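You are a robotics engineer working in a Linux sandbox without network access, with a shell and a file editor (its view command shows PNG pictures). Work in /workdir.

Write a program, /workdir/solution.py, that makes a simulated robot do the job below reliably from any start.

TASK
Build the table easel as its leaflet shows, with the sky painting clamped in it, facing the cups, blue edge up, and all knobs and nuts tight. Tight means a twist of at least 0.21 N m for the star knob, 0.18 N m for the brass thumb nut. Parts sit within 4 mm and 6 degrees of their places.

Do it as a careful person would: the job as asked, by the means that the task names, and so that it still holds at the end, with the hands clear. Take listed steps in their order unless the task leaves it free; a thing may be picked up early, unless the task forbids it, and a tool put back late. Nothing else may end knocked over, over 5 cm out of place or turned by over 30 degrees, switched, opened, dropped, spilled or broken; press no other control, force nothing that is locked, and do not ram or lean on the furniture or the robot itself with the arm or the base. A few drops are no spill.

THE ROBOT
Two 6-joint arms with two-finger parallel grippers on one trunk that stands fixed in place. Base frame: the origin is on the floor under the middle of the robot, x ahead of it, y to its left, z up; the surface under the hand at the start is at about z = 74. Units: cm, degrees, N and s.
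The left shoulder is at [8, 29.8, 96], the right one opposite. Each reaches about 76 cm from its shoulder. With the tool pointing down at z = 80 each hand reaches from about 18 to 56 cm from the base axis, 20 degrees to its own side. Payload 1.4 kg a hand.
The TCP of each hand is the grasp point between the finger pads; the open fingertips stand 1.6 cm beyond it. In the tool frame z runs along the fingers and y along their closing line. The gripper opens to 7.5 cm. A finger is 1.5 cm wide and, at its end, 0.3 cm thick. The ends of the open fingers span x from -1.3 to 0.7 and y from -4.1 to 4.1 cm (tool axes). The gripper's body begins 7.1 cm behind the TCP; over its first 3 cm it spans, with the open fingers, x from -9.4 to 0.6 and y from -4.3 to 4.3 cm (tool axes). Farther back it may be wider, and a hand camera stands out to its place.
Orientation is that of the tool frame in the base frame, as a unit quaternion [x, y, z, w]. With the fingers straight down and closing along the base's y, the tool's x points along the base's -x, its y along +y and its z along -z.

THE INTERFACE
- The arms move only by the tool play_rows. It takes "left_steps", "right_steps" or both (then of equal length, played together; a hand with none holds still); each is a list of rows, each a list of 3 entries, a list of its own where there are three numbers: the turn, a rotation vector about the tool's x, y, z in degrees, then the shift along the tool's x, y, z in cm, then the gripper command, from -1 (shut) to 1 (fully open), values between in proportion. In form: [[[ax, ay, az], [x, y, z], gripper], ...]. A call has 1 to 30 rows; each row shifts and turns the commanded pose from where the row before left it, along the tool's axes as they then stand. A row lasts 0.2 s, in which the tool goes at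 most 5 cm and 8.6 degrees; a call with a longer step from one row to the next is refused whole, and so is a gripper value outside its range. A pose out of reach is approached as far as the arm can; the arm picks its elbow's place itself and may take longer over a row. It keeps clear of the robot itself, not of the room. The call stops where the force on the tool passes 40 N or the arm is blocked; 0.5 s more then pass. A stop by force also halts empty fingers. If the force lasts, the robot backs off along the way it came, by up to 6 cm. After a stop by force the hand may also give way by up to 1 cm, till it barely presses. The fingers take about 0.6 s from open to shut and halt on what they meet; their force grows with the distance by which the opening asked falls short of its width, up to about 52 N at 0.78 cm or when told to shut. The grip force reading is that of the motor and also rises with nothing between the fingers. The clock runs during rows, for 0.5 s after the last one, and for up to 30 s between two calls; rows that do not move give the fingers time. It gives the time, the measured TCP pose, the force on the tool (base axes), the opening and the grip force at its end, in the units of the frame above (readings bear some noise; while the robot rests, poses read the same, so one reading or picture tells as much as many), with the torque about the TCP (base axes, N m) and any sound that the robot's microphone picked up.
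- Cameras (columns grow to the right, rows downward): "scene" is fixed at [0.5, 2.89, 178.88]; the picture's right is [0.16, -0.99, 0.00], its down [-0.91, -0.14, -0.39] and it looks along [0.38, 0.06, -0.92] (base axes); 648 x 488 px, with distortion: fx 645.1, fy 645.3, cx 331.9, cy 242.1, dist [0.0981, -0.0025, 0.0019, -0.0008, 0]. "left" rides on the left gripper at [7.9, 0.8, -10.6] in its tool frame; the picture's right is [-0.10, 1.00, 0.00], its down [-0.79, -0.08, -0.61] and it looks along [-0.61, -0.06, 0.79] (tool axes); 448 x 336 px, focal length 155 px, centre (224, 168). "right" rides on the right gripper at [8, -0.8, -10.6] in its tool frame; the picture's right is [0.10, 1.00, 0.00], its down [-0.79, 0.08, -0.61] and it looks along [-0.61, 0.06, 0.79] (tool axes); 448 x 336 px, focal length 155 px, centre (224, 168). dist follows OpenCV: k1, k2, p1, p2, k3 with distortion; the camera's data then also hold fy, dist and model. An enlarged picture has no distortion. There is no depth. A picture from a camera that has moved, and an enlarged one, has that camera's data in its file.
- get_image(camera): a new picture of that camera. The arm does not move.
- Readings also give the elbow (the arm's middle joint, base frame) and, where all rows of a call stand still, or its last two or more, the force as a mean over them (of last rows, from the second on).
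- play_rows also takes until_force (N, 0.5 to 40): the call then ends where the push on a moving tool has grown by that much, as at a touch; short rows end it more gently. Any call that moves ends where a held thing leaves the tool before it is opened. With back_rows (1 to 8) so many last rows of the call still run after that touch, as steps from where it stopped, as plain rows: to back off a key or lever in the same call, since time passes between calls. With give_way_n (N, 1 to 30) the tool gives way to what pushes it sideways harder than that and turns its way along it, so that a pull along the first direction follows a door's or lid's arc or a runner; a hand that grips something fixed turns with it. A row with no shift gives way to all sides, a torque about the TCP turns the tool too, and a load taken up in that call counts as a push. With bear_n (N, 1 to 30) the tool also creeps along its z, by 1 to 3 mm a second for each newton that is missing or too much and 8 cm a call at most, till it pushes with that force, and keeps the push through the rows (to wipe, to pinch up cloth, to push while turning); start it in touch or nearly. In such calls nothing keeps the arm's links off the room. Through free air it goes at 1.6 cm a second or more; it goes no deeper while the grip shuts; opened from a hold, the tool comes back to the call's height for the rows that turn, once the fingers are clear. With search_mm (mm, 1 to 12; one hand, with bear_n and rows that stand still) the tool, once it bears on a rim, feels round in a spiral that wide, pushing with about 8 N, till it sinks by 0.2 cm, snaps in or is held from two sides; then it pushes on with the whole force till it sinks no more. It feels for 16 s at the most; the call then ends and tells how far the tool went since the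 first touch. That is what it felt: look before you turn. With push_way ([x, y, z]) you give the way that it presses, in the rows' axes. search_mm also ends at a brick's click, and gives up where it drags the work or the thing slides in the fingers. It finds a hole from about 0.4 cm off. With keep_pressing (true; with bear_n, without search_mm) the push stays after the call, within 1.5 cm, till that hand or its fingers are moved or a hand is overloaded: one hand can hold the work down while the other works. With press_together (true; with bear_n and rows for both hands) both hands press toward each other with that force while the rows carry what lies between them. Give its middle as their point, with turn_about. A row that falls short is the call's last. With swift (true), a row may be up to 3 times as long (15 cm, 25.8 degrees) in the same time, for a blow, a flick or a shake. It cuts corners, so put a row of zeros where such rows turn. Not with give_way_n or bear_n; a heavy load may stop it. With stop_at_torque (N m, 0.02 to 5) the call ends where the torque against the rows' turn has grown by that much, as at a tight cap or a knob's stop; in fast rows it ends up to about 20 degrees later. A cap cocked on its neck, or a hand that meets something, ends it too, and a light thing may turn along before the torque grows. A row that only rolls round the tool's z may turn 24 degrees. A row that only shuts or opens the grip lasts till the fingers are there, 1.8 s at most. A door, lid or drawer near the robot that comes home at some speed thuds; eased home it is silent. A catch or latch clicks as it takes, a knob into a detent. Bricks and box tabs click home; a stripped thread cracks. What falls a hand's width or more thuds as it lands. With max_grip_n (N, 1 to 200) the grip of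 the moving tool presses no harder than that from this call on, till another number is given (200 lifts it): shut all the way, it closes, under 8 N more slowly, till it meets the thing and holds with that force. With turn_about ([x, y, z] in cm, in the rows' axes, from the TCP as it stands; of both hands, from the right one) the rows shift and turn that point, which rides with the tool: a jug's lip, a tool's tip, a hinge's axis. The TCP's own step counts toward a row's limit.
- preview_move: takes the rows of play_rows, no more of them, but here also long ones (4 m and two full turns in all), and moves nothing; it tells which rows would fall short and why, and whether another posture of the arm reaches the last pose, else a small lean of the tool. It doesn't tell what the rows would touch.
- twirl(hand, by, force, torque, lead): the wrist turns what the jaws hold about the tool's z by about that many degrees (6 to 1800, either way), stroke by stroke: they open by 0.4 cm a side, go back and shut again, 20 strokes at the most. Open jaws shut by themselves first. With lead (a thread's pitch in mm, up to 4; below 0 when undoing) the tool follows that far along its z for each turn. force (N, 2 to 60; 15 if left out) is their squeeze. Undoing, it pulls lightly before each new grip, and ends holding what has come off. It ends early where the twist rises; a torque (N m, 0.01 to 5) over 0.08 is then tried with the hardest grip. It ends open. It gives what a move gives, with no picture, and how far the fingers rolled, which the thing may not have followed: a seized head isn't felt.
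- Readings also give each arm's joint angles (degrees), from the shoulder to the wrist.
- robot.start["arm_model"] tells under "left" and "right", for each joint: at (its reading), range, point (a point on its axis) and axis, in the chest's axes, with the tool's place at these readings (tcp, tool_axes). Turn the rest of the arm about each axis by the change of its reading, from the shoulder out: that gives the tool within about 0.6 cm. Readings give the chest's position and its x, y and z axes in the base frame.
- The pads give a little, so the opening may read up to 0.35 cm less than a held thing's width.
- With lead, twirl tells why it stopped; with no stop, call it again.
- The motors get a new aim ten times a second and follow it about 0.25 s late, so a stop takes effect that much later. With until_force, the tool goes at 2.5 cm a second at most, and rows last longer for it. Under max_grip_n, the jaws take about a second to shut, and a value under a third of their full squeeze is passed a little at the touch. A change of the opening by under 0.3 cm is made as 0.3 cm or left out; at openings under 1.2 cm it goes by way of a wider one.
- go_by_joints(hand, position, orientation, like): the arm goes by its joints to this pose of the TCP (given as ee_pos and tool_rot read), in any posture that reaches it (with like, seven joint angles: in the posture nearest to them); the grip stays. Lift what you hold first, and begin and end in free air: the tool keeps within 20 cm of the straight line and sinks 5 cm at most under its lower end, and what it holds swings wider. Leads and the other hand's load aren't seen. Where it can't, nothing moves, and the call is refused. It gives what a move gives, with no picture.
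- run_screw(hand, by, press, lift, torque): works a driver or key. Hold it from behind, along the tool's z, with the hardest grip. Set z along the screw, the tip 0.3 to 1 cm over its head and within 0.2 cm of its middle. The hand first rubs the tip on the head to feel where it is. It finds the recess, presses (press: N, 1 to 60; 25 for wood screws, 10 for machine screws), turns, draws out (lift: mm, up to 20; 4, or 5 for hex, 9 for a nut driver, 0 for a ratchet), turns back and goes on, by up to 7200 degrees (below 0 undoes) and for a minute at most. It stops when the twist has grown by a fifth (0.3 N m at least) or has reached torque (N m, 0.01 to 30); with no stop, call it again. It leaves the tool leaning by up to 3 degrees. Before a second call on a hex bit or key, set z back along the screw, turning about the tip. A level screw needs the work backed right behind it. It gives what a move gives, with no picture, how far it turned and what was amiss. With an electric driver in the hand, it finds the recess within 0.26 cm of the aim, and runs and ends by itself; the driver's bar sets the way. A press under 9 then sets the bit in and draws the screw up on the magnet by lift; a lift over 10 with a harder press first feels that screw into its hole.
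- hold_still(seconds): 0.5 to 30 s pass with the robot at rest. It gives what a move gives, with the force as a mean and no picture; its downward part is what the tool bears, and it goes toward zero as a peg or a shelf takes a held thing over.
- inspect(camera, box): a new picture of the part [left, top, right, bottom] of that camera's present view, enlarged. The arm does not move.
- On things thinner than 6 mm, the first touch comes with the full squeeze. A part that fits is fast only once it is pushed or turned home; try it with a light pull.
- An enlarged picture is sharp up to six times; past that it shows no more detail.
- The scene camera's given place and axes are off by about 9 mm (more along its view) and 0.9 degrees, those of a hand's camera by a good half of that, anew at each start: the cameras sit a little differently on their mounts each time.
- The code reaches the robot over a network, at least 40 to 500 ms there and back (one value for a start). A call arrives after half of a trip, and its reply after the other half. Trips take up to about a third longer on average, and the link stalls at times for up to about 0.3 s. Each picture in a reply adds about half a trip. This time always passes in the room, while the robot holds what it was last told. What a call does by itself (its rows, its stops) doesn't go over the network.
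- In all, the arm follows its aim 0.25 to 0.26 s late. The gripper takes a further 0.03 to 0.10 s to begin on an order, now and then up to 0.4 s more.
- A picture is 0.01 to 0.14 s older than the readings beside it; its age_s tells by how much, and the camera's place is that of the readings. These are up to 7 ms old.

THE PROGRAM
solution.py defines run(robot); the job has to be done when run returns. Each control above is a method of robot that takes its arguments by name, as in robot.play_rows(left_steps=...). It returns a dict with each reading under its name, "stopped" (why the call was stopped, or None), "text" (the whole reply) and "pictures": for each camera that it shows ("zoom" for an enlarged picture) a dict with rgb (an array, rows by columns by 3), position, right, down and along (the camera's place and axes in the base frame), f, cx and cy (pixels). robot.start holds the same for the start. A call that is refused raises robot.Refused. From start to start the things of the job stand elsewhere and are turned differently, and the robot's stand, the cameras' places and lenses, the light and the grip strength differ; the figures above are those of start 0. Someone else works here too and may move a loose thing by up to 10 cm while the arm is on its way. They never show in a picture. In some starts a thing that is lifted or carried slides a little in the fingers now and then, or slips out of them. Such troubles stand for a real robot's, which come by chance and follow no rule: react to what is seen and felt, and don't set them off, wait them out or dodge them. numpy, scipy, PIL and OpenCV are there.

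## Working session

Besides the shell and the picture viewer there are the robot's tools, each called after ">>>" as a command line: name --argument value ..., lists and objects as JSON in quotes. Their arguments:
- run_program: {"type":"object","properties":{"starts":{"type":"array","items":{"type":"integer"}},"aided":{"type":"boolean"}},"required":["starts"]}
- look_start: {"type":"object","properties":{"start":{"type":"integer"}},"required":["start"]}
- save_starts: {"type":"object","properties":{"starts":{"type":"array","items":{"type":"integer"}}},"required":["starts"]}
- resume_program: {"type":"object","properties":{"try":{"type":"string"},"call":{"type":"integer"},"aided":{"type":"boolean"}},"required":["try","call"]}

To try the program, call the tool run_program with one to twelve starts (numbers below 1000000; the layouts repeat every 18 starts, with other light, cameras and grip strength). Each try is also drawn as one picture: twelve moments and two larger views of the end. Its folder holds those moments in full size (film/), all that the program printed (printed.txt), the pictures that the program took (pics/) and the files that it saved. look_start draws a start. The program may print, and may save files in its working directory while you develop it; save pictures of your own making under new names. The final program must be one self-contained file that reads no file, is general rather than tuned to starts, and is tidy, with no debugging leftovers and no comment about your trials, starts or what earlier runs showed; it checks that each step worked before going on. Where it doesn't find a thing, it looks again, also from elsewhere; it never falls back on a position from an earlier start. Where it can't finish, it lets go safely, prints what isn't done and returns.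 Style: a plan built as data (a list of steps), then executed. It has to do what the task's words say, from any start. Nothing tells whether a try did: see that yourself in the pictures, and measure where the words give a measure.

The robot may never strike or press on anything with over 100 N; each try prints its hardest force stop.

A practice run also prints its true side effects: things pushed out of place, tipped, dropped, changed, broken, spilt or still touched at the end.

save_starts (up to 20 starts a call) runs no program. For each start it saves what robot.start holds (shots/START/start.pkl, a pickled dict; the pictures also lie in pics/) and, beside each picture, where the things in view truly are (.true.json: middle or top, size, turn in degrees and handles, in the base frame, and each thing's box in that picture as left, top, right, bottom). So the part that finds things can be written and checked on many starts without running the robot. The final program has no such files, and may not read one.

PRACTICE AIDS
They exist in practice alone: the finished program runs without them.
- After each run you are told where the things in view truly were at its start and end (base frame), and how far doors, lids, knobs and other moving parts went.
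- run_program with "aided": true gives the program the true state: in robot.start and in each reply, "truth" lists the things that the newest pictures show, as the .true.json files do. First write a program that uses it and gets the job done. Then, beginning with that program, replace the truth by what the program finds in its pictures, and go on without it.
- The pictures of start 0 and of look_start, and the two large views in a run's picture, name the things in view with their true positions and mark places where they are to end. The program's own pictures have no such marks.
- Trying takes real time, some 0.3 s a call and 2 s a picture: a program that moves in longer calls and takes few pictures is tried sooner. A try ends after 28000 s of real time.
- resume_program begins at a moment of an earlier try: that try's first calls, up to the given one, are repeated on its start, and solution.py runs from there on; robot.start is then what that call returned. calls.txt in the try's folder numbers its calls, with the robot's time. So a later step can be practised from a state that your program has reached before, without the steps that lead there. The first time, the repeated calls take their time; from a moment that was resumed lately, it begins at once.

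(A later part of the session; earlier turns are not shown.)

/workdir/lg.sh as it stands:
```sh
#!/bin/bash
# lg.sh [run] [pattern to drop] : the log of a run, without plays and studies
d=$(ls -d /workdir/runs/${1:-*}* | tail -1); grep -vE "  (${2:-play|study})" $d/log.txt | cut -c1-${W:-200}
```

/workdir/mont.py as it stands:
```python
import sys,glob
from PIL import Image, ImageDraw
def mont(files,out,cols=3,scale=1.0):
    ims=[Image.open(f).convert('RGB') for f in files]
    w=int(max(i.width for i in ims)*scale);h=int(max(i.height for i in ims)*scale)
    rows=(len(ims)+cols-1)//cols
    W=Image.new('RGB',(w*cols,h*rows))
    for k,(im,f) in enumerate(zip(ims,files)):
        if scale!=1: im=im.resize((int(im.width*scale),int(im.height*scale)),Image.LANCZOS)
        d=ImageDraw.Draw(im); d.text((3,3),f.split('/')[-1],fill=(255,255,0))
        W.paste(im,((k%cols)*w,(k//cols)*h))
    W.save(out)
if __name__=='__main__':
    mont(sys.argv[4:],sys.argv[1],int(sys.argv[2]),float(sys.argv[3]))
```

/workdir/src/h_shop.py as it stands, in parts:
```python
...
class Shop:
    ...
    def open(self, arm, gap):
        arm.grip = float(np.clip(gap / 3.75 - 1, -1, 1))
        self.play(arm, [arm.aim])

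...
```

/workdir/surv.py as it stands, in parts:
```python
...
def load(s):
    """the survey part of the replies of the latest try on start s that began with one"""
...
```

```bash
cd /workdir; cat src/g_find.py src/i_scout.py dbg.py wrap.py
```

```text
# ---------------------------------------------------------------- finding things in pictures

# Tints are the logarithms of red / green, blue / green and green, less those of the mat: the usual ones and their spread.
MAT = [((0, 0, 0), (0.035, 0.05, 0.8))]
PALE_WOOD = [((0.28, -0.12, 0.05), (0.07, 0.1, 0.35))]
DARK_WOOD = [((0.32, -0.06, -0.5), (0.1, 0.1, 0.4))]
BRASS = [((0.3, -0.65, -0.3), (0.12, 0.25, 0.5)), ((0.12, -0.1, 0.35), (0.06, 0.2, 0.15))]
BLACK = [((0.11, 0.11, -0.75), (0.06, 0.07, 0.4))]
STEEL = [((0.105, 0.1, -0.1), (0.04, 0.05, 0.8))]
WHITE = [((0.12, 0.11, 0.25), (0.05, 0.07, 0.3)), ((0.14, 0.09, 0.5), (0.08, 0.1, 0.2))]
Face = collections.namedtuple("Face", "tint height length width holes")
FACES = {"base": Face(PALE_WOOD, BOARD, 25, 14.5, [(x, STUD_Y, BOARD + 0.4) for x in both(STUD_X)]),
         "beam": Face(DARK_WOOD, BEAM, 24, 4, []),
         "ledge": Face(PALE_WOOD, LEDGE, 21, 5.6, [(x, LEDGE_Y + 0.3, LEDGE) for x in both(POST_X)]),
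         "clamp": Face(DARK_WOOD, 2.3, 15, 5.8, [(x, CLAMP_Y + 0.3, 2.3) for x in both(POST_X)]),
         "upright": Face(PALE_WOOD, 1.8, 1.8, 23.6, [(0, -0.9, CROSS_HOLE)]),
         "rail": Face(PALE_WOOD, 1.2, 13.6, 2.4, []),
         "painting": Face(WHITE, 13.8, 18, 1.8, []),
         "cup": Face(STEEL, 3.0, 4.2, 4.2, []),
         "knob": Face(BLACK, 1.4, 3, 3, []),
         "nut": Face(BRASS, 1.4, 2.6, 2.6, []),
         "peg": Face(STEEL, 4.7, 1.3, 1.3, [])}
REST = {kind: np.eye(4) for kind in FACES} | {"upright": shift(0, -11.8, 0.9) @ turn(X, -90)}
HOLDER = 0.8
CELL = 0.4
AREA = np.stack(np.meshgrid(np.arange(10, 80, CELL), np.arange(-50, 62, CELL), indexing="ij"), -1)


def likeness(tints, usual):
    return np.max([np.exp(-0.5 * np.square((tints - np.float32(mean)) / np.float32(spread)).sum(-1)) for mean, spread in usual], 0)


class Sight(View):
    """A view that is kept for later, with its camera and the robot fixed as they stood."""

    def __init__(self, view, robot):
        self.__dict__.update(view.__dict__, camera=Body("camera", None, view.camera.T), charts={})
        self.robot = [body if body.shape is STAND else Body("robot", body.shape, body.T) for body in robot
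                      if body.kind != "lens" or body.parent is not view.camera.parent]
        self.blind = self.cover(self.robot)
        levels = np.log(cv2.GaussianBlur(self.rgb, (0, 0), 0.8).astype(np.float32) + 6)
        self.tints = np.dstack([levels[..., 0] - levels[..., 1], levels[..., 2] - levels[..., 1], levels[..., 1]])
        green = self.tints[::3, ::3][(self.tints[::3, ::3] * (1, 1, -1) < (-0.05, -0.01, -4.3)).all(-1)]
        self.tints -= np.median(green, 0) if len(green) > 200 else np.float32((-0.12, -0.1, 5.2))
        self.mat = likeness(self.tints, MAT)

    def cover(self, bodies):
        """The pixels in which these bodies hide the table, and a rim round them."""
        U = np.stack(np.meshgrid(*(np.arange(2, n, 4) for n in self.size)), -1)
        hidden = self.hidden(self.ground(U, TABLE).reshape(-1, 3), bodies).reshape(U.shape[:2])
        return cv2.resize(cv2.dilate(hidden.astype(np.uint8), np.ones((3, 3))), tuple(self.size), interpolation=cv2.INTER_NEAREST) > 0

    def sample(self, image, P):
        """What an image of this view has at the points, and how sharply it shows them: not at all where it doesn't."""
        Q = apply(inv(self.camera.T), P)
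        U = self.project(Q)
        u, v = np.moveaxis(np.clip(U + 0.5, 0, self.size - 1).astype(int), -1, 0)
        sharp = np.minimum(self.f[0] * Q[..., 2] / (Q * Q).sum(-1), 4.5) ** 2
        return image[v, u], sharp * (self.inside(U, 1) & (Q[..., 2] > 2) & ~self.blind[v, u])


def mean_over(sights, images, P, unseen):
    total, weight = unseen, 1.0
    for sight, image in zip(sights, images):
        values, sharp = sight.sample(image, P)
        total, weight = total + values * sharp, weight + sharp
    return total / weight


def level(z, grid=AREA):
    return np.dstack([grid, np.full(grid.shape[:2], TABLE + z)])


def candidates(kind, sights, others):
    """Poses on the table at which a patch of the right size and tint lies, the likeliest first, with their scores."""
    face = FACES[kind]
    chart = mean_over(sights, [likeness(sight.tints, face.tint) for sight in sights], level(face.height), 0.25)
    if others:
        taken = distances(level(1.0).reshape(-1, 3), others) < 0.2
        chart[taken.reshape(chart.shape)] = 0.0
    mats = [sight.mat for sight in sights]
    chart *= 1 - mean_over(sights, mats, level(face.height), 0.2)
    bare = mean_over(sights, mats, level(0), 0.2).astype(np.float32)
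    n = math.ceil(math.hypot(face.length, face.width) / 2 / CELL) + 8
    offsets = np.stack(np.meshgrid(*[np.arange(-n, n + 1) * CELL] * 2, indexing="ij"), -1)
    yaws = [0] if face.length == face.width else range(0, 180, 3)
    scores = []
    for yaw in yaws:
        off = np.abs(offsets @ turn(Z, yaw)[:2, :2])
        out = np.linalg.norm(off, axis=2) - face.width / 2 if len(yaws) == 1 else (off - (face.length / 2, face.width / 2)).max(2)
        inner, rim = np.clip(0.5 - out / CELL, 0, 1), np.clip(1.5 - np.abs(out - 0.8) / CELL, 0, 1)
        round_about = (np.abs(out - 1.8) < 1.2).astype(float)
        contrast = cv2.filter2D(chart.astype(np.float32), -1, inner / inner.sum() - 0.8 * rim / rim.sum())
        scores.append(contrast * np.minimum(1, cv2.filter2D(bare, -1, round_about / round_about.sum()) / 0.35))
    best, way = np.max(scores, 0), np.argmax(scores, 0)
    peaks = np.argwhere((best == cv2.dilate(best, np.ones((7, 7)))) & (best > 0.1))
    peaks = sorted(map(tuple, peaks), key=lambda peak: -best[peak])
    return [(best[peak], on_table(*AREA[peak], yaws[way[peak]])) for peak in peaks]


def blueness(sights, T):
    """How much bluer a painting at T is in front near its top than near its foot."""
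    P = apply(T, [(x, -0.9, z) for z in (11.5, 3.5) for x in (-6, -3, 0, 3, 6)])
    facing = [sight for sight in sights if apply(inv(T), sight.camera.T[:3, 3])[1] < -4]
    blue = mean_over(facing, [sight.tints[..., 1] for sight in facing], P, np.zeros(len(P)))
    return float(np.median(blue[:5]) - np.median(blue[5:]))


def try_at(body, riders, T, sights, others, rng):
    """Fit the body, with what rides on it, to the sights that show it best, beginning at T. Returns its support."""
    body.local = T
    P = apply(T, body.shape.cloud(3.0))
    best = sorted(((sight.sample(sight.blind, P)[1].mean(), k) for k, sight in enumerate(sights)), reverse=True)[:5]
    shown = [sights[k] for sharp, k in best if sharp > 0.2]
    wide = np.clip(np.ptp(body.shape.corners, axis=0).max() / 12, 0.4, 1.2)
    alone = len({tuple(sight.camera.T[:3, 3]) for sight in sights}) == 1
    fit(shown, [body] + riders, {body: play((2 * alone, 2 * alone, 2), (wide, wide, alone))}, others + riders, rng=rng)
    each = np.array([(0, 0)] + [sight.support(part, others + riders + [body]) for sight in shown for part in [body] + riders])
    rest = shift(z=body.perch) @ REST[body.kind]
    found = body.local @ inv(rest)
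    body.local = on_table(*(T @ inv(rest) if alone else found)[:2, 3], heading(found)) @ rest
    return each[:, 0] @ each[:, 1] / (each[:, 1].sum() + 10)


def find(body, riders, sights, others, rng, near=None):
    """Search the sights for the body and leave it at its likeliest place. Returns how good a find that is."""
    found = candidates(body.kind, sights, others)
    found = [(score, T) for score, T in found if near is None or gap_between(near, T)[0] < 26][:10]
    best, face = (0.0, body.local), FACES[body.kind]
    for score, T in found:
        if 0.85 + score / 3 < best[0]:
            break
        for yaw in (0, 180) if face.holes or body.kind == "painting" else (0,):
            merit = try_at(body, riders, T @ turn(Z, yaw) @ shift(z=body.perch) @ REST[body.kind], sights, others, rng) + score / 3
            if face.holes and not riders:
                tints = [sight.sample(sight.tints, apply(body.T, face.holes)) for sight in sights]
                merit -= 0.15 * sum(likeness(tint, face.tint) @ sharp for tint, sharp in tints) / (1 + sum(sharp.sum() for _, sharp in tints))
            if body.kind == "painting":
                merit += np.clip(blueness(sights, body.T), -0.3, 0.3) - 0.3
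            if clearance(apply(body.T, body.shape.cloud(1.0)), others, floor=0) < -0.4:
                merit = 0.0
            note("try", body.kind, round(float(score), 2), round(float(merit), 2), fmt(body.T))
            best = max(best, (merit, body.local), key=lambda item: item[0])
    body.local = best[1]
    return best[0]


def opened(mask, size):
    """The mask without what is narrower than the size."""
    return binary_opening(mask, np.ones((size, size)))


class Clutter:
    """All on the table that is neither mat nor a known thing, as high as the sights leave room for; what is narrow is low."""

    GRID = np.stack(np.meshgrid(np.arange(10.0, 95), np.arange(-70.0, 66), indexing="ij"), -1)
    TOP = 28

    def __init__(self, sights, things):
        mats = [cv2.erode((sight.mat > 0.3).astype(np.uint8), np.ones((2, 2))) for sight in sights]
        strange = [(mat == 0) & ~sight.cover(things) for sight, mat in zip(sights, mats)]
        clear = np.array([mean_over(sights, mats, level(z + 0.4, self.GRID), 0.0) > 0.12 for z in range(self.TOP)])
        known = distances(level(1.0, self.GRID).reshape(-1, 3), things).reshape(clear[0].shape) < 1.2
        bare = opened(mean_over(sights, mats, level(0, self.GRID), 0.0) + known > 0.4, 3).astype(np.uint8)
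        patch = max(cv2.findContours(bare, cv2.RETR_EXTERNAL, cv2.CHAIN_APPROX_SIMPLE)[0], key=cv2.contourArea)
        self.table = cv2.fillConvexPoly(np.zeros_like(bare), cv2.convexHull(patch), 1)
        odd = opened((mean_over(sights, strange, level(0.4, self.GRID), 0.0) > 0.5) & ~clear[0] & ~known & (cv2.erode(self.table, None) > 0), 2)
        filled = odd & ~np.maximum.accumulate(clear, 0)
        filled[5:] &= cv2.dilate(opened(odd, 7).astype(np.uint8), np.ones((7, 7))) > 0
        self.filled = np.moveaxis(filled, 0, -1)
        self.room = distance_transform_edt(~np.pad(self.filled, ((0, 0), (0, 0), (0, 5)))) - 0.7
        self.corners = box_corners(np.r_[self.GRID[0, 0], TABLE], np.r_[self.GRID[-1, -1], TABLE + self.TOP])

    def distance(self, P):
        return map_coordinates(self.room, (P - self.corners[0] - (0, 0, 0.4)).T, order=1, mode="nearest")

    def bears(self, P):
        """Whether the table lies under the points."""
        return map_coordinates(self.table, (P - self.corners[0]).T[:2], order=0) > 0


# ---------------------------------------------------------------- taking stock of the table

TILES = [box_corners((x, y, TABLE), (x + 32, y + 35, TABLE + 4)) for x in (13, 45) for y in (-45, -10, 25)]
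TOURS = ((((31, 45, 96), 0, -10), ((33, 30, 95), -75, 5), ((42, 22, 97), -10, 15), ((31, 3, 95), 60, -10), ((38, 2, 96), -40, 10)),
         (((32, 38, 98), 60, 0), ((45, 38, 100), -30, 20), ((31, 16, 97), -80, -10), ((46, 8, 100), -15, 20), ((30, 20, 96), 0, -12)))
KIT = ("base", "beam", "ledge", "clamp", "upright", "upright", "rail", "painting", "cup", "cup", "knob", "knob", "nut", "nut", "peg", "peg")
SURE, LIKELY = 0.8, 0.62


class Scout(Shop):
    """Finds the parts, and finds them again when they have been moved."""

    def __init__(self, robot):
        super().__init__(robot)
        self.parts = [Body(kind, SHAPES[kind], np.eye(4)) for kind in KIT]
        self.base, self.clutter = self.parts[0], None
        self.parts[KIT.index("painting")].perch = HOLDER

    def park(self, arm):
        home = forward(arm.side, (90 * SIDE[arm.side], 0, 82, 75, 0, 0))
        if gap_between(arm.reading, home)[0] > 8:
            self.travel(arm, home)

    def search(self, parts, sights, least, doubt):
        """Search the sights for those of the parts that are not known, and tell whether any was found."""
        known, failed = len(self.things), set()
        for part in parts:
            if part not in self.things and part.kind not in failed:
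                merit = find(part, [], sights, self.things, self.rng)
                note("find", part.kind, round(float(merit), 2), fmt(part.T))
                if merit < least:
                    failed.add(part.kind)
                else:
                    self.things.append(part)
                    self.doubt.reset(part, doubt)
        return len(self.things) > known

    def keep(self, views, marks=()):
        self.study(views, marks)
        return [Sight(view, [body for body in self.screens() if body.kind in ("robot", "lens")]) for view in views]

    def tour(self, stations):
        """Pictures of the table from the scene camera and from above; yields those of each place."""
        for arm in self.arms:
            self.park(arm)
        yield [self.shoot(None, tile) for tile in TILES]
        for arm in self.arms:
            k = SIDE[arm.side]
            for (x, y, z), yaw, pitch in stations if arm.load is None else ():
                T = tool_at((x, k * y, z), k * yaw, pitch)
                q = arm.joints_for(T)
                if slack(q) > 1 and arm.room([q], arm.gap, self.obstacles(arm)) > 2.2:
                    self.travel(arm, T)
                    yield [self.shoot(arm)]
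            self.park(arm)

    def review(self, album):
        """Go through the pictures again, to learn the robot's errors afresh from all that is known by now."""
        now, sights = self.reply, []
        self.distrust()
        for thing in self.things:
            self.doubt.reset(thing, LYING * (1, 0.3, 0.3))
        self.doubt.widen_together({thing: play(0, (2, 2, 0)) for thing in self.things})
        for reply, views in album:
            self.read(reply)
            self.study(views)
        for reply, views in album:
            self.read(reply)
            sights += self.keep(views, self.fixtures[:1])
        self.read(now)
        return sights

    def survey(self):
        """Find all the parts, and map what else is on the table."""
        album = []
        for stations in TOURS:
            for views in self.tour(stations):
                album.append((self.reply, views))
                if self.search(self.parts[:8], self.keep(views), 0.92, LYING * (3, 2, 2)):
                    self.study(views)
            sights, self.things = self.review(album), []
            for least in (SURE, LIKELY):
                if self.search(self.parts, sights, least, LYING):
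                    sights = self.review(album)
            if len(self.things) == len(self.parts):
                self.clutter = Clutter(sights, self.things)
                self.fixtures[1:] = [Body("clutter", self.clutter, np.eye(4))]
                return
        raise Trouble("not found: " + ", ".join(part.kind for part in self.parts if part not in self.things))

    def find_again(self, body):
        """Look for a thing that has been moved, from more and more places."""
        was, sights = body.local, []
        riders = [thing for thing in self.things if body in thing.chain()[1:]]
        others = [thing for thing in self.things if body not in thing.chain() and thing.chain()[-1].kind != "tool"]
        for stations, least in zip(TOURS, (SURE, LIKELY)):
            for views in self.tour(stations):
                sights += self.keep(views)
                merit = find(body, riders, sights, others, self.rng, was)
                note("again", body.kind, round(float(merit), 2), fmt(body.T), fmt(was))
                if merit > least:
                    return self.doubt.reset(body, LYING * (1.5, 0.5, 0.5))
                body.local = was
        raise Trouble("the %s is nowhere to be seen" % body.kind)
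import pickle, time as _time, traceback
_LOG = open("log.txt", "w"); _N = [0]; _T0 = _time.time(); _NOW = [0]
np.set_printoptions(precision=2, suppress=True, linewidth=200)
def say(*a):
    print("%4.0f #%d" % (_NOW[0], _C[0]), *a, file=_LOG, flush=True)
def _draw(view, bodies, screens):
    im = view.rgb.copy()
    for b in bodies:
        P, D = view.visible(b, screens)
        if len(P) == 0: continue
        U, N, _, Q = view.normals(b.T, P, D); o, w = view.edges_near(U, N, 2)
        for u, oo, ww in zip(U, o, w):
            cv2.circle(im, (int(u[0] * 16), int(u[1] * 16)), 10, (0, 255, 255) if ww > 0 and abs(oo) < 1 else (255, 0, 0), -1, cv2.LINE_AA, 4)
    return im
def note(what, *a):
    if what == "play":
        side, n, options, r = a; _NOW[0] = r["time"]
        extra = " | ".join(l for l in r["text"].split("\n") if l and not l.startswith(("time", "left_", "right_", "chest", "truth", "left joints", "right joints")))[:300]
        say("  play", side[0], n, options or "", np.array(r[side + "_ee_pos"]), "F", r[side + "_wrist_force"], "M", r[side + "_torque"], "gap", r[side + "_finger_gap"], extra)
    elif what == "study":
        views, shares, shop = a; _N[0] += 1
        say("  study", _N[0], " ".join("%s %.2f/%d" % (b.kind, s, n) for b, (s, n) in shares.items()))
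        scr = shop.screens(); ims = [_draw(v, list(shares), scr) for v in views]
        h = max(i.shape[0] for i in ims)
        cv2.imwrite("v%03d.jpg" % _N[0], np.hstack([np.pad(i, ((0, h - len(i)), (0, 0), (0, 0))) for i in ims])[..., ::-1])
    elif what != "try":
        say(what, *a)
NAMES = {'easel base': 'base', 'foot beam': 'beam', 'star knob': 'knob', 'easel upright': 'upright', 'ledge peg': 'peg', 'canvas ledge': 'ledge', 'sky painting': 'painting', 'top clamp': 'clamp', 'head rail': 'rail', 'brass thumb nut': 'nut', 'dipper cup': 'cup'}
def truth_pose(t):
    T = on_table(t['centre'][0], t['centre'][1], t['yaw'])
    if t['name'] == 'easel upright': T = T @ shift(0, -13.1, .9) @ turn(X, -90)
    if t['name'] == 'sky painting': T = T @ shift(z=.8)
    return T
def fmt(T):
    return "%s %s" % (T[:3, 3].round(2), np.degrees(log3(T[:3, :3])).round(1))
class Rec:
    """logs replies so that a run can be replayed offline"""
    def __init__(self, robot):
        self.robot, self.start, self.Refused = robot, robot.start, robot.Refused
        self.f = open("replies.pkl", "wb"); self.save("start", {}, robot.start)
    def save(self, name, k, r):
        r = dict(r); r["pictures"] = {c: dict(p, rgb=cv2.imencode(".png", p["rgb"])[1]) for c, p in (r.get("pictures") or {}).items()}
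        pickle.dump((name, k, r), self.f); self.f.flush()
    def __getattr__(self, name):
        def call(**k):
            r = getattr(self.robot, name)(**k); self.save(name, k, r); _C[0] += 1; return r
        return call
_C = [0]
import sys, types, os
def _expose():
    m = sys.modules.setdefault(__name__, types.ModuleType(__name__)); m.__dict__.update(globals())
class _P(pickle.Pickler):
    def persistent_id(self, o):
        if isinstance(o, Shape):
            return next((k for k, s in SHAPES.items() if s is o), None)
        return "robot" if isinstance(o, Rec) else None
    def reducer_override(self, o):
        if isinstance(o, type) and globals().get(o.__name__) is o: return (eval, ("__import__('builtins')._G[%r]" % o.__name__,))
        return NotImplemented
RESUME = None; UPTO = 99
def checkpoint(w, k, step):
    if RESUME and k < RESUME[1] or k > UPTO: return False
    _P(open("state_%s.pkl" % k, "wb")).dump((_C[0], w)); say("STEP", k, *step[:1], step[1] if len(step) > 1 and isinstance(step[1], str) else "", "cpu %.0f real %.0f" % (_time.process_time(), _time.time() - _T0))
    return True
def begin(robot):
    return restore(robot, "/workdir/runs/%s/state_%d.pkl" % RESUME) if RESUME else Builder(Rec(robot))
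def restore(robot, path):
    import builtins; builtins._G = globals()
    rec = Rec(robot)
    class U(pickle.Unpickler):
        def persistent_load(self, k): return rec if k == "robot" else SHAPES[k]
    _C[0], w = U(open(path, "rb")).load()
    return w
def truths(w, kind):
    return [(t["centre"], t["yaw"], t["tilt"]) for t in w.reply.get("truth", []) if NAMES.get(t["name"]) in (kind, "base")]
_run = run
def run(robot):
    try: _run(robot)
    except Exception: say(traceback.format_exc()); print(traceback.format_exc()[-400:])
    say("END cpu %.0f real %.0f" % (_time.process_time(), _time.time() - _T0))
```

```bash
cd /workdir; W=230 ./lg.sh 034_start54 | tail -40; grep -n "play" runs/034_start54/log.txt | tail -32 | cut -c1-260
```

```text
   0 #0 STEP 0 survey  cpu 0 real 0
  10 #8 find base 1.12 [34.4 14.8 74. ] [ -0.   -0.  -93.4]
  10 #8 find beam 0.89 [19.2 14.  74. ] [ 0.   0.  89.1]
  10 #8 find ledge 1.01 [30.  48.4 74. ] [  -0.    -0.  -167.9]
  10 #8 find clamp 0.97 [34.  -9.6 74. ] [  0.    0.  -86.2]
  10 #8 find upright 1.14 [16.26 36.03 74.9 ] [-71.9  65.1 -65.1]
  10 #8 find upright 1.05 [17.01 31.55 74.9 ] [-70.3  67.7 -67.7]
  10 #8 find rail 1.14 [25.2 -7.6 74. ] [ 0.   0.  86.6]
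  10 #8 find painting 1.1 [ 45.2 -16.   74.8] [  0.    0.  -85.2]
  27 #10 find beam 0.88 [18.8 15.2 74. ] [ 0.   0.  89.2]
  31 #12 find beam 0.97 [19.2 14.8 74. ] [ 0.   0.  89.3]
  69 #28 find base 1.14 [33.26 14.21 74.  ] [ -0.  -0. -95.]
  69 #28 find beam 1.07 [17.57 13.81 74.  ] [ 0.   0.  87.5]
  69 #28 find ledge 1.03 [30.01 48.26 74.  ] [  -0.    -0.  -169.4]
  69 #28 find clamp 1.03 [ 32.39 -10.2   74.  ] [  0.    0.  -87.8]
  69 #28 find upright 1.17 [15.78 36.18 74.9 ] [-71.1  66.4 -66.4]
  69 #28 find upright 1.15 [15.41 31.5  74.9 ] [-69.7  68.6 -68.6]
  69 #28 find rail 1.08 [23.33 -8.02 74.  ] [ 0.   0.  84.9]
  69 #28 find painting 1.14 [ 43.53 -17.15  74.8 ] [  0.    0.  -86.7]
  69 #28 find cup 0.9 [58.79 -3.13 74.  ] [0. 0. 0.]
  69 #28 find cup 0.89 [17.43 -2.69 74.  ] [0. 0. 0.]
  69 #28 find knob 0.9 [ 32.51 -25.94  74.  ] [ 0.  0. -0.]
  69 #28 find knob 0.82 [ 26.55 -26.67  74.  ] [0. 0. 0.]
  69 #28 find nut 0.99 [49.7   7.33 74.  ] [0. 0. 0.]
  69 #28 find nut 0.85 [46.79 34.3  74.  ] [0. 0. 0.]
  69 #28 find peg 1.03 [22.56 19.53 74.  ] [0. 0. 0.]
  69 #28 find peg 0.96 [22.63 23.87 74.  ] [0. 0. 0.]
  69 #28 STEP 1 mount foot beam cpu 49 real 140
  69 #28 choose beam 11.8 left 4
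 109 #35 align [-0.05  0.09  0.06] [ 0.1 -0.1  0.2]
 115 #37 TROUBLE mount the left hand was stopped
 115 #37 choose beam 12.1 left 4
 124 #45 align [-0.06  0.   -0.05] [-0.  -0.   0.3]
 130 #47 TROUBLE mount the left hand was stopped
 130 #47 choose beam 12.1 left 4
 135 #52 TROUBLE mount the left hand was stopped
 135 #52 touch beam left [18.11 13.68 79.05] [ -22.5 -170.6   14.4] [[-0.0, -0.0, -0.4], [1.9, 2.3, -0.4]]
 139 #56 TROUBLE mount the beam is not where it was
 142 #57 TROUBLE mount the left arm was held up on its way
 142 #57 END cpu 55 real 211
2:   5 #1   play l 20  [  5.98  60.88 107.87] F [0.5, 3.0, 3.0] M [-0.02, 0.0, 0.07] gap 7.51 
3:  10 #2   play r 25  [  6.07 -60.72 107.75] F [-0.5, -2.7, 1.6] M [-0.03, 0.02, -0.01] gap 7.51 
14:  27 #9   play l 15  [31.04 44.71 96.18] F [0.7, -0.1, 1.7] M [-0.02, 0.0, -0.03] gap 7.51 
17:  31 #11   play l 12  [31.97 30.49 94.49] F [3.7, 0.0, 0.8] M [0.03, 0.03, 0.02] gap 7.51 
21:  35 #13   play l 11  [40.87 21.98 96.19] F [-4.8, 2.2, -2.1] M [0.02, 0.01, -0.03] gap 7.51 
23:  38 #15   play l 8  [37.77  3.01 95.09] F [-4.7, 5.1, -2.2] M [-0.01, -0.02, 0.01] gap 7.51 
25:  44 #17   play l 26  [  6.12  59.69 107.22] F [-0.4, 2.1, 1.6] M [0.0, 0.02, 0.04] gap 7.51 
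26:  47 #18   play r 15  [ 30.85 -44.8   96.19] F [0.0, 0.5, 1.9] M [0.02, 0.01, -0.05] gap 7.51 
28:  51 #20   play r 13  [ 31.54 -31.21  94.02] F [0.2, 0.8, -0.1] M [0.02, -0.03, -0.03] gap 7.51 
30:  54 #22   play r 11  [ 41.3  -22.12  97.44] F [-5.3, -1.1, -2.4] M [-0.05, -0.05, 0.03] gap 7.51 
32:  58 #24   play r 13  [30.13 -0.98 95.46] F [-3.7, -2.9, -1.6] M [0.0, -0.02, 0.0] gap 7.51 
34:  62 #26   play r 16  [37.52  0.17 97.03] F [2.4, 2.2, -0.4] M [0.01, 0.04, 0.0] gap 7.51 
36:  69 #28   play r 29  [  6.   -62.42 108.56] F [0.2, 0.8, -0.4] M [-0.02, -0.02, 0.01] gap 7.51 
95: 100 #29   play l 1  [  6.11  59.58 107.22] F [-1.0, 2.2, 2.1] M [0.0, 0.02, -0.01] gap 7.2 
96: 104 #30   play l 19  [17.83 24.18 83.05] F [-2.0, 0.5, 0.3] M [-0.01, -0.01, -0.02] gap 7.2 
99: 109 #33   play l 15  [18.01 24.06 79.81] F [1.9, -0.2, -2.0] M [-0.04, 0.01, 0.02] gap 7.2 
103: 113 #36   play l 14  [17.68 23.44 79.14] F [4.5, 0.2, 20.1] M [-0.7, -0.51, 0.19] gap 7.24 
104: 115 #37   play l 13  [17.42 23.22 79.28] F [4.0, 0.0, 10.8] M [-0.35, -0.22, 0.06] gap 7.22 stops so far: 1, the hardest at 42 N | stopped in row 7 (left hand): the force on the tool passed its limit at 42 N (the readings are from after the stop); the com
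107: 116 #38   play l 1  [17.43 23.24 79.27] F [3.7, 0.8, 11.0] M [-0.35, -0.22, 0.09] gap 7.22 stops so far: 1, the hardest at 42 N
108: 117 #39   play l 4  [17.85 24.2  82.66] F [-0.7, 0.3, -2.4] M [-0.06, -0.03, 0.02] gap 7.2 stops so far: 1, the hardest at 42 N
111: 121 #42   play l 15  [18.01 24.23 79.72] F [-1.8, 0.5, 0.9] M [0.03, 0.02, 0.05] gap 7.2 stops so far: 1, the hardest at 42 N
112: 124 #43   play l 10  [17.97 23.97 79.92] F [-0.8, -0.4, -0.5] M [0.03, -0.01, 0.01] gap 7.2 stops so far: 1, the hardest at 42 N
116: 128 #46   play l 14  [17.51 23.32 79.17] F [6.5, 5.5, 24.3] M [-1.28, -0.65, 0.52] gap 7.27 stops so far: 1, the hardest at 42 N
117: 130 #47   play l 13  [17.3  23.22 79.23] F [4.3, 0.2, 11.6] M [-0.34, -0.24, 0.15] gap 7.22 stops so far: 2, the hardest at 44 N | stopped in row 6 (left hand): the force on the tool passed its limit at 44 N (the readings are from after the stop); the com
120: 131 #48   play l 1  [17.31 23.23 79.22] F [3.4, 0.5, 11.7] M [-0.35, -0.24, 0.1] gap 7.22 stops so far: 2, the hardest at 44 N
121: 132 #49   play l 4  [17.47 23.75 80.4 ] F [-0.3, 0.3, -1.2] M [-0.05, 0.02, -0.03] gap 7.2 left hand out of reach, approached as far as the arm can: row 2 (row 2: the arm would meet the robot's body; short by 0.3 cm and 0.0 degrees) | stops so far: 2, the
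125: 135 #52   play l 15  [16.84 23.26 79.09] F [1.2, -0.6, 3.6] M [-0.24, -0.3, 0.17] gap 7.22 stops so far: 3, the hardest at 64 N | stopped in row 6 (left hand): the force on the tool passed its limit at 64 N (the readings are from after the stop); the comm
128: 137 #53   play l 1  [16.93 23.21 79.33] F [2.7, -0.3, 10.7] M [-0.03, -0.29, 0.02] gap 6.05 stops so far: 3, the hardest at 64 N
129: 139 #54   play l 5  [19.   16.68 80.92] F [0.6, 1.9, -5.8] M [0.7, -0.12, 0.2] gap 6.05 stops so far: 3, the hardest at 64 N
134: 142 #57   play l 22  [24.1  18.81 83.06] F [0.9, -0.4, -1.8] M [0.02, -0.06, 0.06] gap 0.0 stops so far: 3, the hardest at 64 N | stopped in row 4 (left hand): the held thing left the tool; the commanded pose is now the measured one
```

View /workdir/runs/034_start54/film.png

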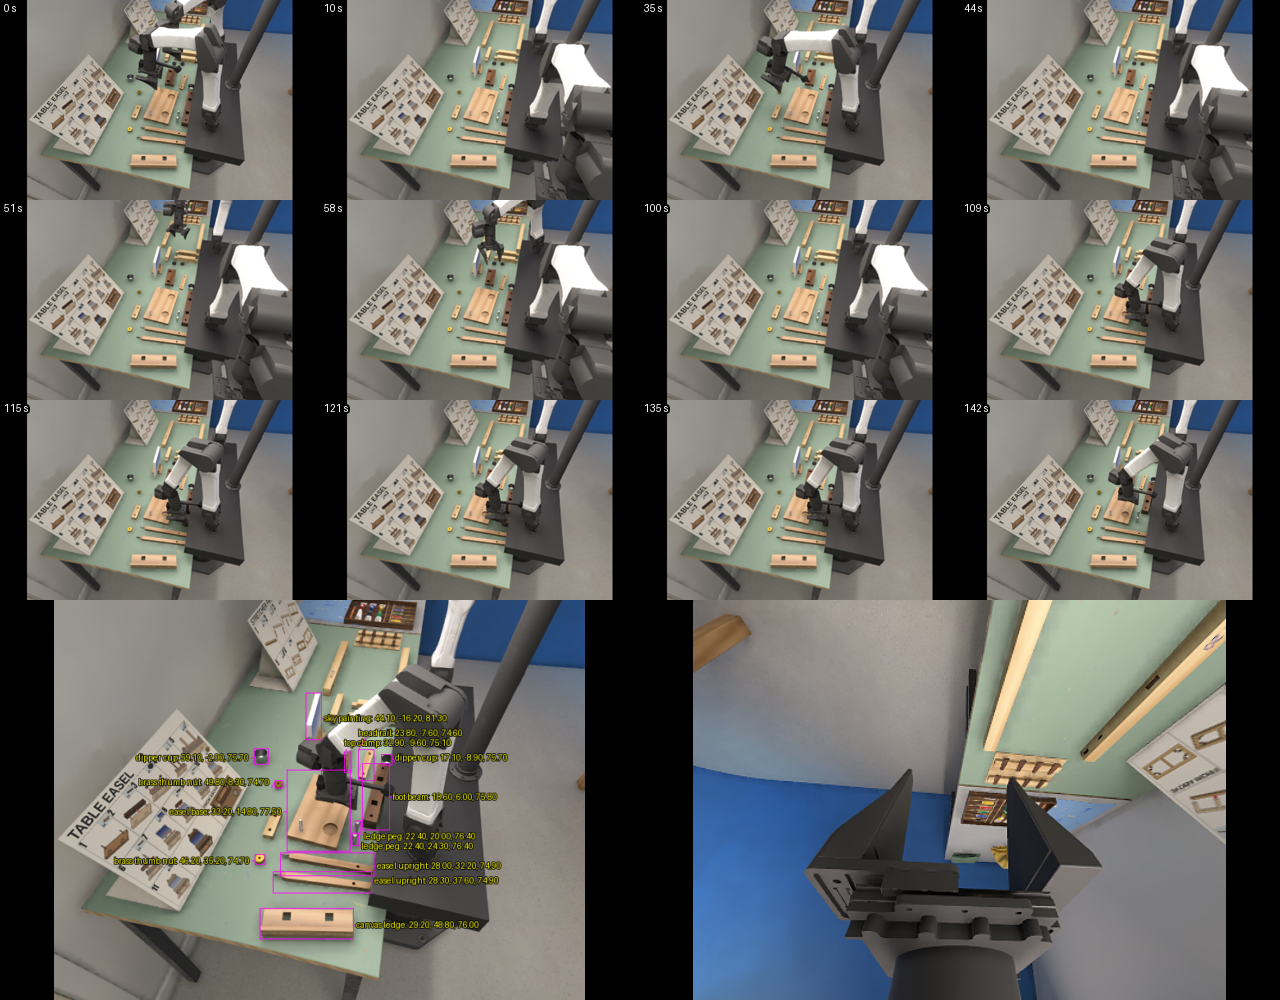

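```bash
cd /workdir; grep -n "study" runs/034_start54/log.txt | tail -12 | cut -c1-220; ls runs/034_start54/v*.jpg | tail -12; cat tr.py; python tr.py 034_start54 29 40 "foot beam"
```

```text
100: 109 #34   study 55 base 0.79/77 ledge 0.99/113 clamp 0.92/142 upright 1.00/15 rail 1.00/28 painting 0.76/70 cup 1.00/13 peg 0.67/12 peg 0.58/12
101: 109 #35   study 56 base 0.86/308 beam 0.99/100 ledge 0.99/112 clamp 0.92/142 upright 0.97/349 upright 0.98/326 rail 0.71/167 painting 0.80/86 cup 1.00/13 cup 0.76/42 nut 0.93/40 peg 0.57/14 peg 0.50/22
109: 117 #40   study 57 base 0.85/95 ledge 0.99/182 clamp 0.90/134 upright 1.00/28 rail 0.96/82 painting 0.78/85 cup 0.67/18 peg 0.69/26 peg 0.58/24
110: 117 #41   study 58 base 0.88/355 beam 0.57/95 ledge 0.97/182 clamp 0.91/135 upright 0.98/360 upright 0.98/326 rail 0.77/183 painting 0.78/85 cup 0.44/18 cup 0.74/42 nut 0.90/40 peg 0.69/26 peg 0.62/58
113: 124 #44   study 59 base 0.71/66 ledge 1.00/112 clamp 0.91/141 upright 1.00/15 rail 1.00/29 painting 0.77/71 cup 0.81/16 peg 0.29/14 peg 0.86/14
114: 124 #45   study 60 base 0.86/303 beam 0.86/88 ledge 1.00/114 clamp 0.91/141 upright 0.99/347 upright 0.98/324 rail 0.69/163 painting 0.81/85 cup 0.92/13 cup 0.74/43 nut 0.90/39 peg 0.33/15 peg 0.68/28
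122: 132 #50   study 61 base 0.72/43 ledge 0.99/113 clamp 0.94/140 upright 0.94/16 rail 0.97/34 painting 0.80/75 cup 0.82/17 peg 0.36/14 peg 0.56/16
123: 132 #51   study 62 base 0.87/286 beam 0.51/87 ledge 0.99/114 clamp 0.94/140 upright 0.99/347 upright 0.98/325 rail 0.66/160 painting 0.84/90 cup 0.78/18 cup 0.70/43 nut 0.90/39 peg 0.36/14 peg 0.58/31
124: 132 #51   study 63 base 0.86/286 beam 0.98/94 ledge 0.99/114 clamp 0.94/140 upright 0.99/347 upright 0.98/325 rail 0.66/160 painting 0.84/90 cup 0.78/18 cup 0.67/43 nut 0.90/39 peg 0.29/14 peg 0.61/31
130: 139 #55   study 64 base 0.81/101 clamp 0.96/25 upright 0.88/95 upright 0.92/104 rail 1.00/20 painting 0.98/41 knob 0.78/23 knob 0.68/28 nut 0.79/29 peg 0.50/18
131: 139 #56   study 65 base 0.84/522 beam 0.06/126 clamp 0.96/25 upright 0.96/425 upright 0.97/428 rail 0.73/51 painting 0.96/72 cup 0.24/21 knob 0.74/23 knob 0.70/27 nut 0.91/35 nut 0.79/29 peg 0.44/48 peg 0.69/65
132: 139 #56   study 66 base 0.84/520 beam 0.09/132 clamp 0.96/24 upright 0.96/426 upright 0.97/428 rail 0.73/51 painting 0.96/72 cup 0.24/21 knob 0.78/23 knob 0.74/27 nut 0.91/35 nut 0.79/29 peg 0.44/48 peg 0.69/65
runs/034_start54/v055.jpg
runs/034_start54/v056.jpg
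runs/034_start54/v057.jpg
runs/034_start54/v058.jpg
runs/034_start54/v059.jpg
runs/034_start54/v060.jpg
runs/034_start54/v061.jpg
runs/034_start54/v062.jpg
runs/034_start54/v063.jpg
runs/034_start54/v064.jpg
runs/034_start54/v065.jpg
runs/034_start54/v066.jpg
"""tr.py run first last kind... : readings and truth by call"""
import pickle,sys,glob
d=sorted(glob.glob('/workdir/runs/%s*'%sys.argv[1]))[-1]; f=open(d+'/replies.pkl','rb'); n=-1; a0,a1=map(int,sys.argv[2:4])
import re
m=re.search(r'#(\d+)',open(d+'/log.txt').read()); n+=int(m[1])
while n<a1:
    try: a,k,r=pickle.load(f)
    except EOFError: break
    n+=1
    if n>=a0 and a=='play_rows':
        h='left' if 'left_steps' in k else 'right'
        print(n,h[0],len(k[h+'_steps']),r[h+'_ee_pos'],'F',r[h+'_wrist_force'],'M',r[h+'_torque'],(r['stopped'] or '')[:18],*[(t['centre'],t['yaw'],t['tilt'],t['foot_top_z'][0]) for t in r.get('truth',[]) if any(x in t['name'] for x in sys.argv[4:]) and t['centre'][2]>77])
29 l 1 [6.11, 59.58, 107.22] F [-1.0, 2.2, 2.1] M [0.0, 0.02, -0.01] 
30 l 19 [17.83, 24.18, 83.05] F [-2.0, 0.5, 0.3] M [-0.01, -0.01, -0.02] 
33 l 15 [18.01, 24.06, 79.81] F [1.9, -0.2, -2.0] M [-0.04, 0.01, 0.02] 
36 l 14 [17.68, 23.44, 79.14] F [4.5, 0.2, 20.1] M [-0.7, -0.51, 0.19] 
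37 l 13 [17.42, 23.22, 79.28] F [4.0, 0.0, 10.8] M [-0.35, -0.22, 0.06] stopped in row 7 (
38 l 1 [17.43, 23.24, 79.27] F [3.7, 0.8, 11.0] M [-0.35, -0.22, 0.09] 
39 l 4 [17.85, 24.2, 82.66] F [-0.7, 0.3, -2.4] M [-0.06, -0.03, 0.02] 
```

```bash
cd /workdir; python mont.py tmp/a.png 1 1.4 runs/034_start54/v054.jpg runs/034_start54/v056.jpg runs/034_start54/v060.jpg; python - <<'E'
import pickle
f=open('/workdir/runs/034_start54/replies.pkl','rb'); n=-1
while n<53:
    a,k,r=pickle.load(f); n+=1
    if n>=30:
        t=[(t['centre'],t['yaw'],t['tilt']) for t in r.get('truth',[]) if t['name']=='foot beam']
        print(n,a,r.get('left_ee_pos'),r.get('left_tool_rot'),t, (r.get('stopped') or '')[:200])
E
```

```text
30 play_rows [17.83, 24.18, 83.05] [0.003, 0.988, 0.03, -0.152] [([17.6, 14.1, 75.8], -91.0, 0)] 
31 get_image None None [([17.6, 14.1, 75.8], -91.0, 0)] 
32 inspect None None [([17.6, 14.1, 75.8], -91.0, 0)] 
33 play_rows [18.01, 24.06, 79.81] [-0.001, 0.988, 0.031, -0.151] [([17.6, 14.1, 75.8], -91.0, 0)] 
34 get_image None None [([17.6, 14.1, 75.8], -91.0, 0)] 
35 inspect None None [([17.6, 14.1, 75.8], -91.0, 0)] 
36 play_rows [17.68, 23.44, 79.14] [-0.004, 0.987, 0.014, -0.161] [([17.6, 14.1, 75.8], -91.0, 0)] 
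37 play_rows [17.42, 23.22, 79.28] [-0.008, 0.985, 0.007, -0.174] [([17.2, 14.0, 75.8], -90.0, 0)] stopped in row 7 (left hand): the force on the tool passed its limit at 42 N (the readings are from after the stop); the commanded pose is now the measured one
38 play_rows [17.43, 23.24, 79.27] [-0.009, 0.985, 0.007, -0.174] [([17.2, 14.0, 75.8], -90.0, 0)] 
39 play_rows [17.85, 24.2, 82.66] [0.001, 0.988, 0.038, -0.147] [([17.2, 14.0, 75.8], -90.0, 0)] 
40 get_image None None [([17.2, 14.0, 75.8], -90.0, 0)] 
41 inspect None None [([17.2, 14.0, 75.8], -90.0, 0)] 
42 play_rows [18.01, 24.23, 79.72] [0.002, 0.988, 0.041, -0.146] [([17.3, 14.1, 75.8], -91.0, 0)] 
43 play_rows [17.97, 23.97, 79.92] [-0.001, 0.988, 0.032, -0.15] [([17.4, 14.1, 75.8], -91.0, 0)] 
44 get_image None None [([17.4, 14.1, 75.8], -91.0, 0)] 
45 inspect None None [([17.4, 14.1, 75.8], -91.0, 0)] 
46 play_rows [17.51, 23.32, 79.17] [-0.004, 0.986, 0.014, -0.168] [([17.4, 14.1, 75.8], -91.0, 0)] 
47 play_rows [17.3, 23.22, 79.23] [-0.006, 0.986, 0.004, -0.169] [([17.1, 14.0, 75.8], -90.0, 0)] stopped in row 6 (left hand): the force on the tool passed its limit at 44 N (the readings are from after the stop); the commanded pose is now the measured one
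48 play_rows [17.31, 23.23, 79.22] [-0.006, 0.986, 0.005, -0.168] [([17.1, 14.0, 75.8], -90.0, 0)] 
49 play_rows [17.47, 23.75, 80.4] [-0.003, 0.987, 0.02, -0.16] [([17.1, 14.0, 75.8], -90.0, 0)] 
50 get_image None None [([17.1, 14.0, 75.8], -90.0, 0)] 
51 inspect None None [([17.1, 14.0, 75.8], -90.0, 0)] 
52 play_rows [16.84, 23.26, 79.09] [-0.005, 0.986, 0.009, -0.166] [([17.0, 13.9, 75.8], -90.0, 0)] stopped in row 6 (left hand): the force on the tool passed its limit at 64 N (the readings are from after the stop); the commanded pose is now the measured one
53 play_rows [16.93, 23.21, 79.33] [-0.007, 0.985, 0.01, -0.174] [([16.7, 13.5, 75.8], -90.0, 0)] 
```

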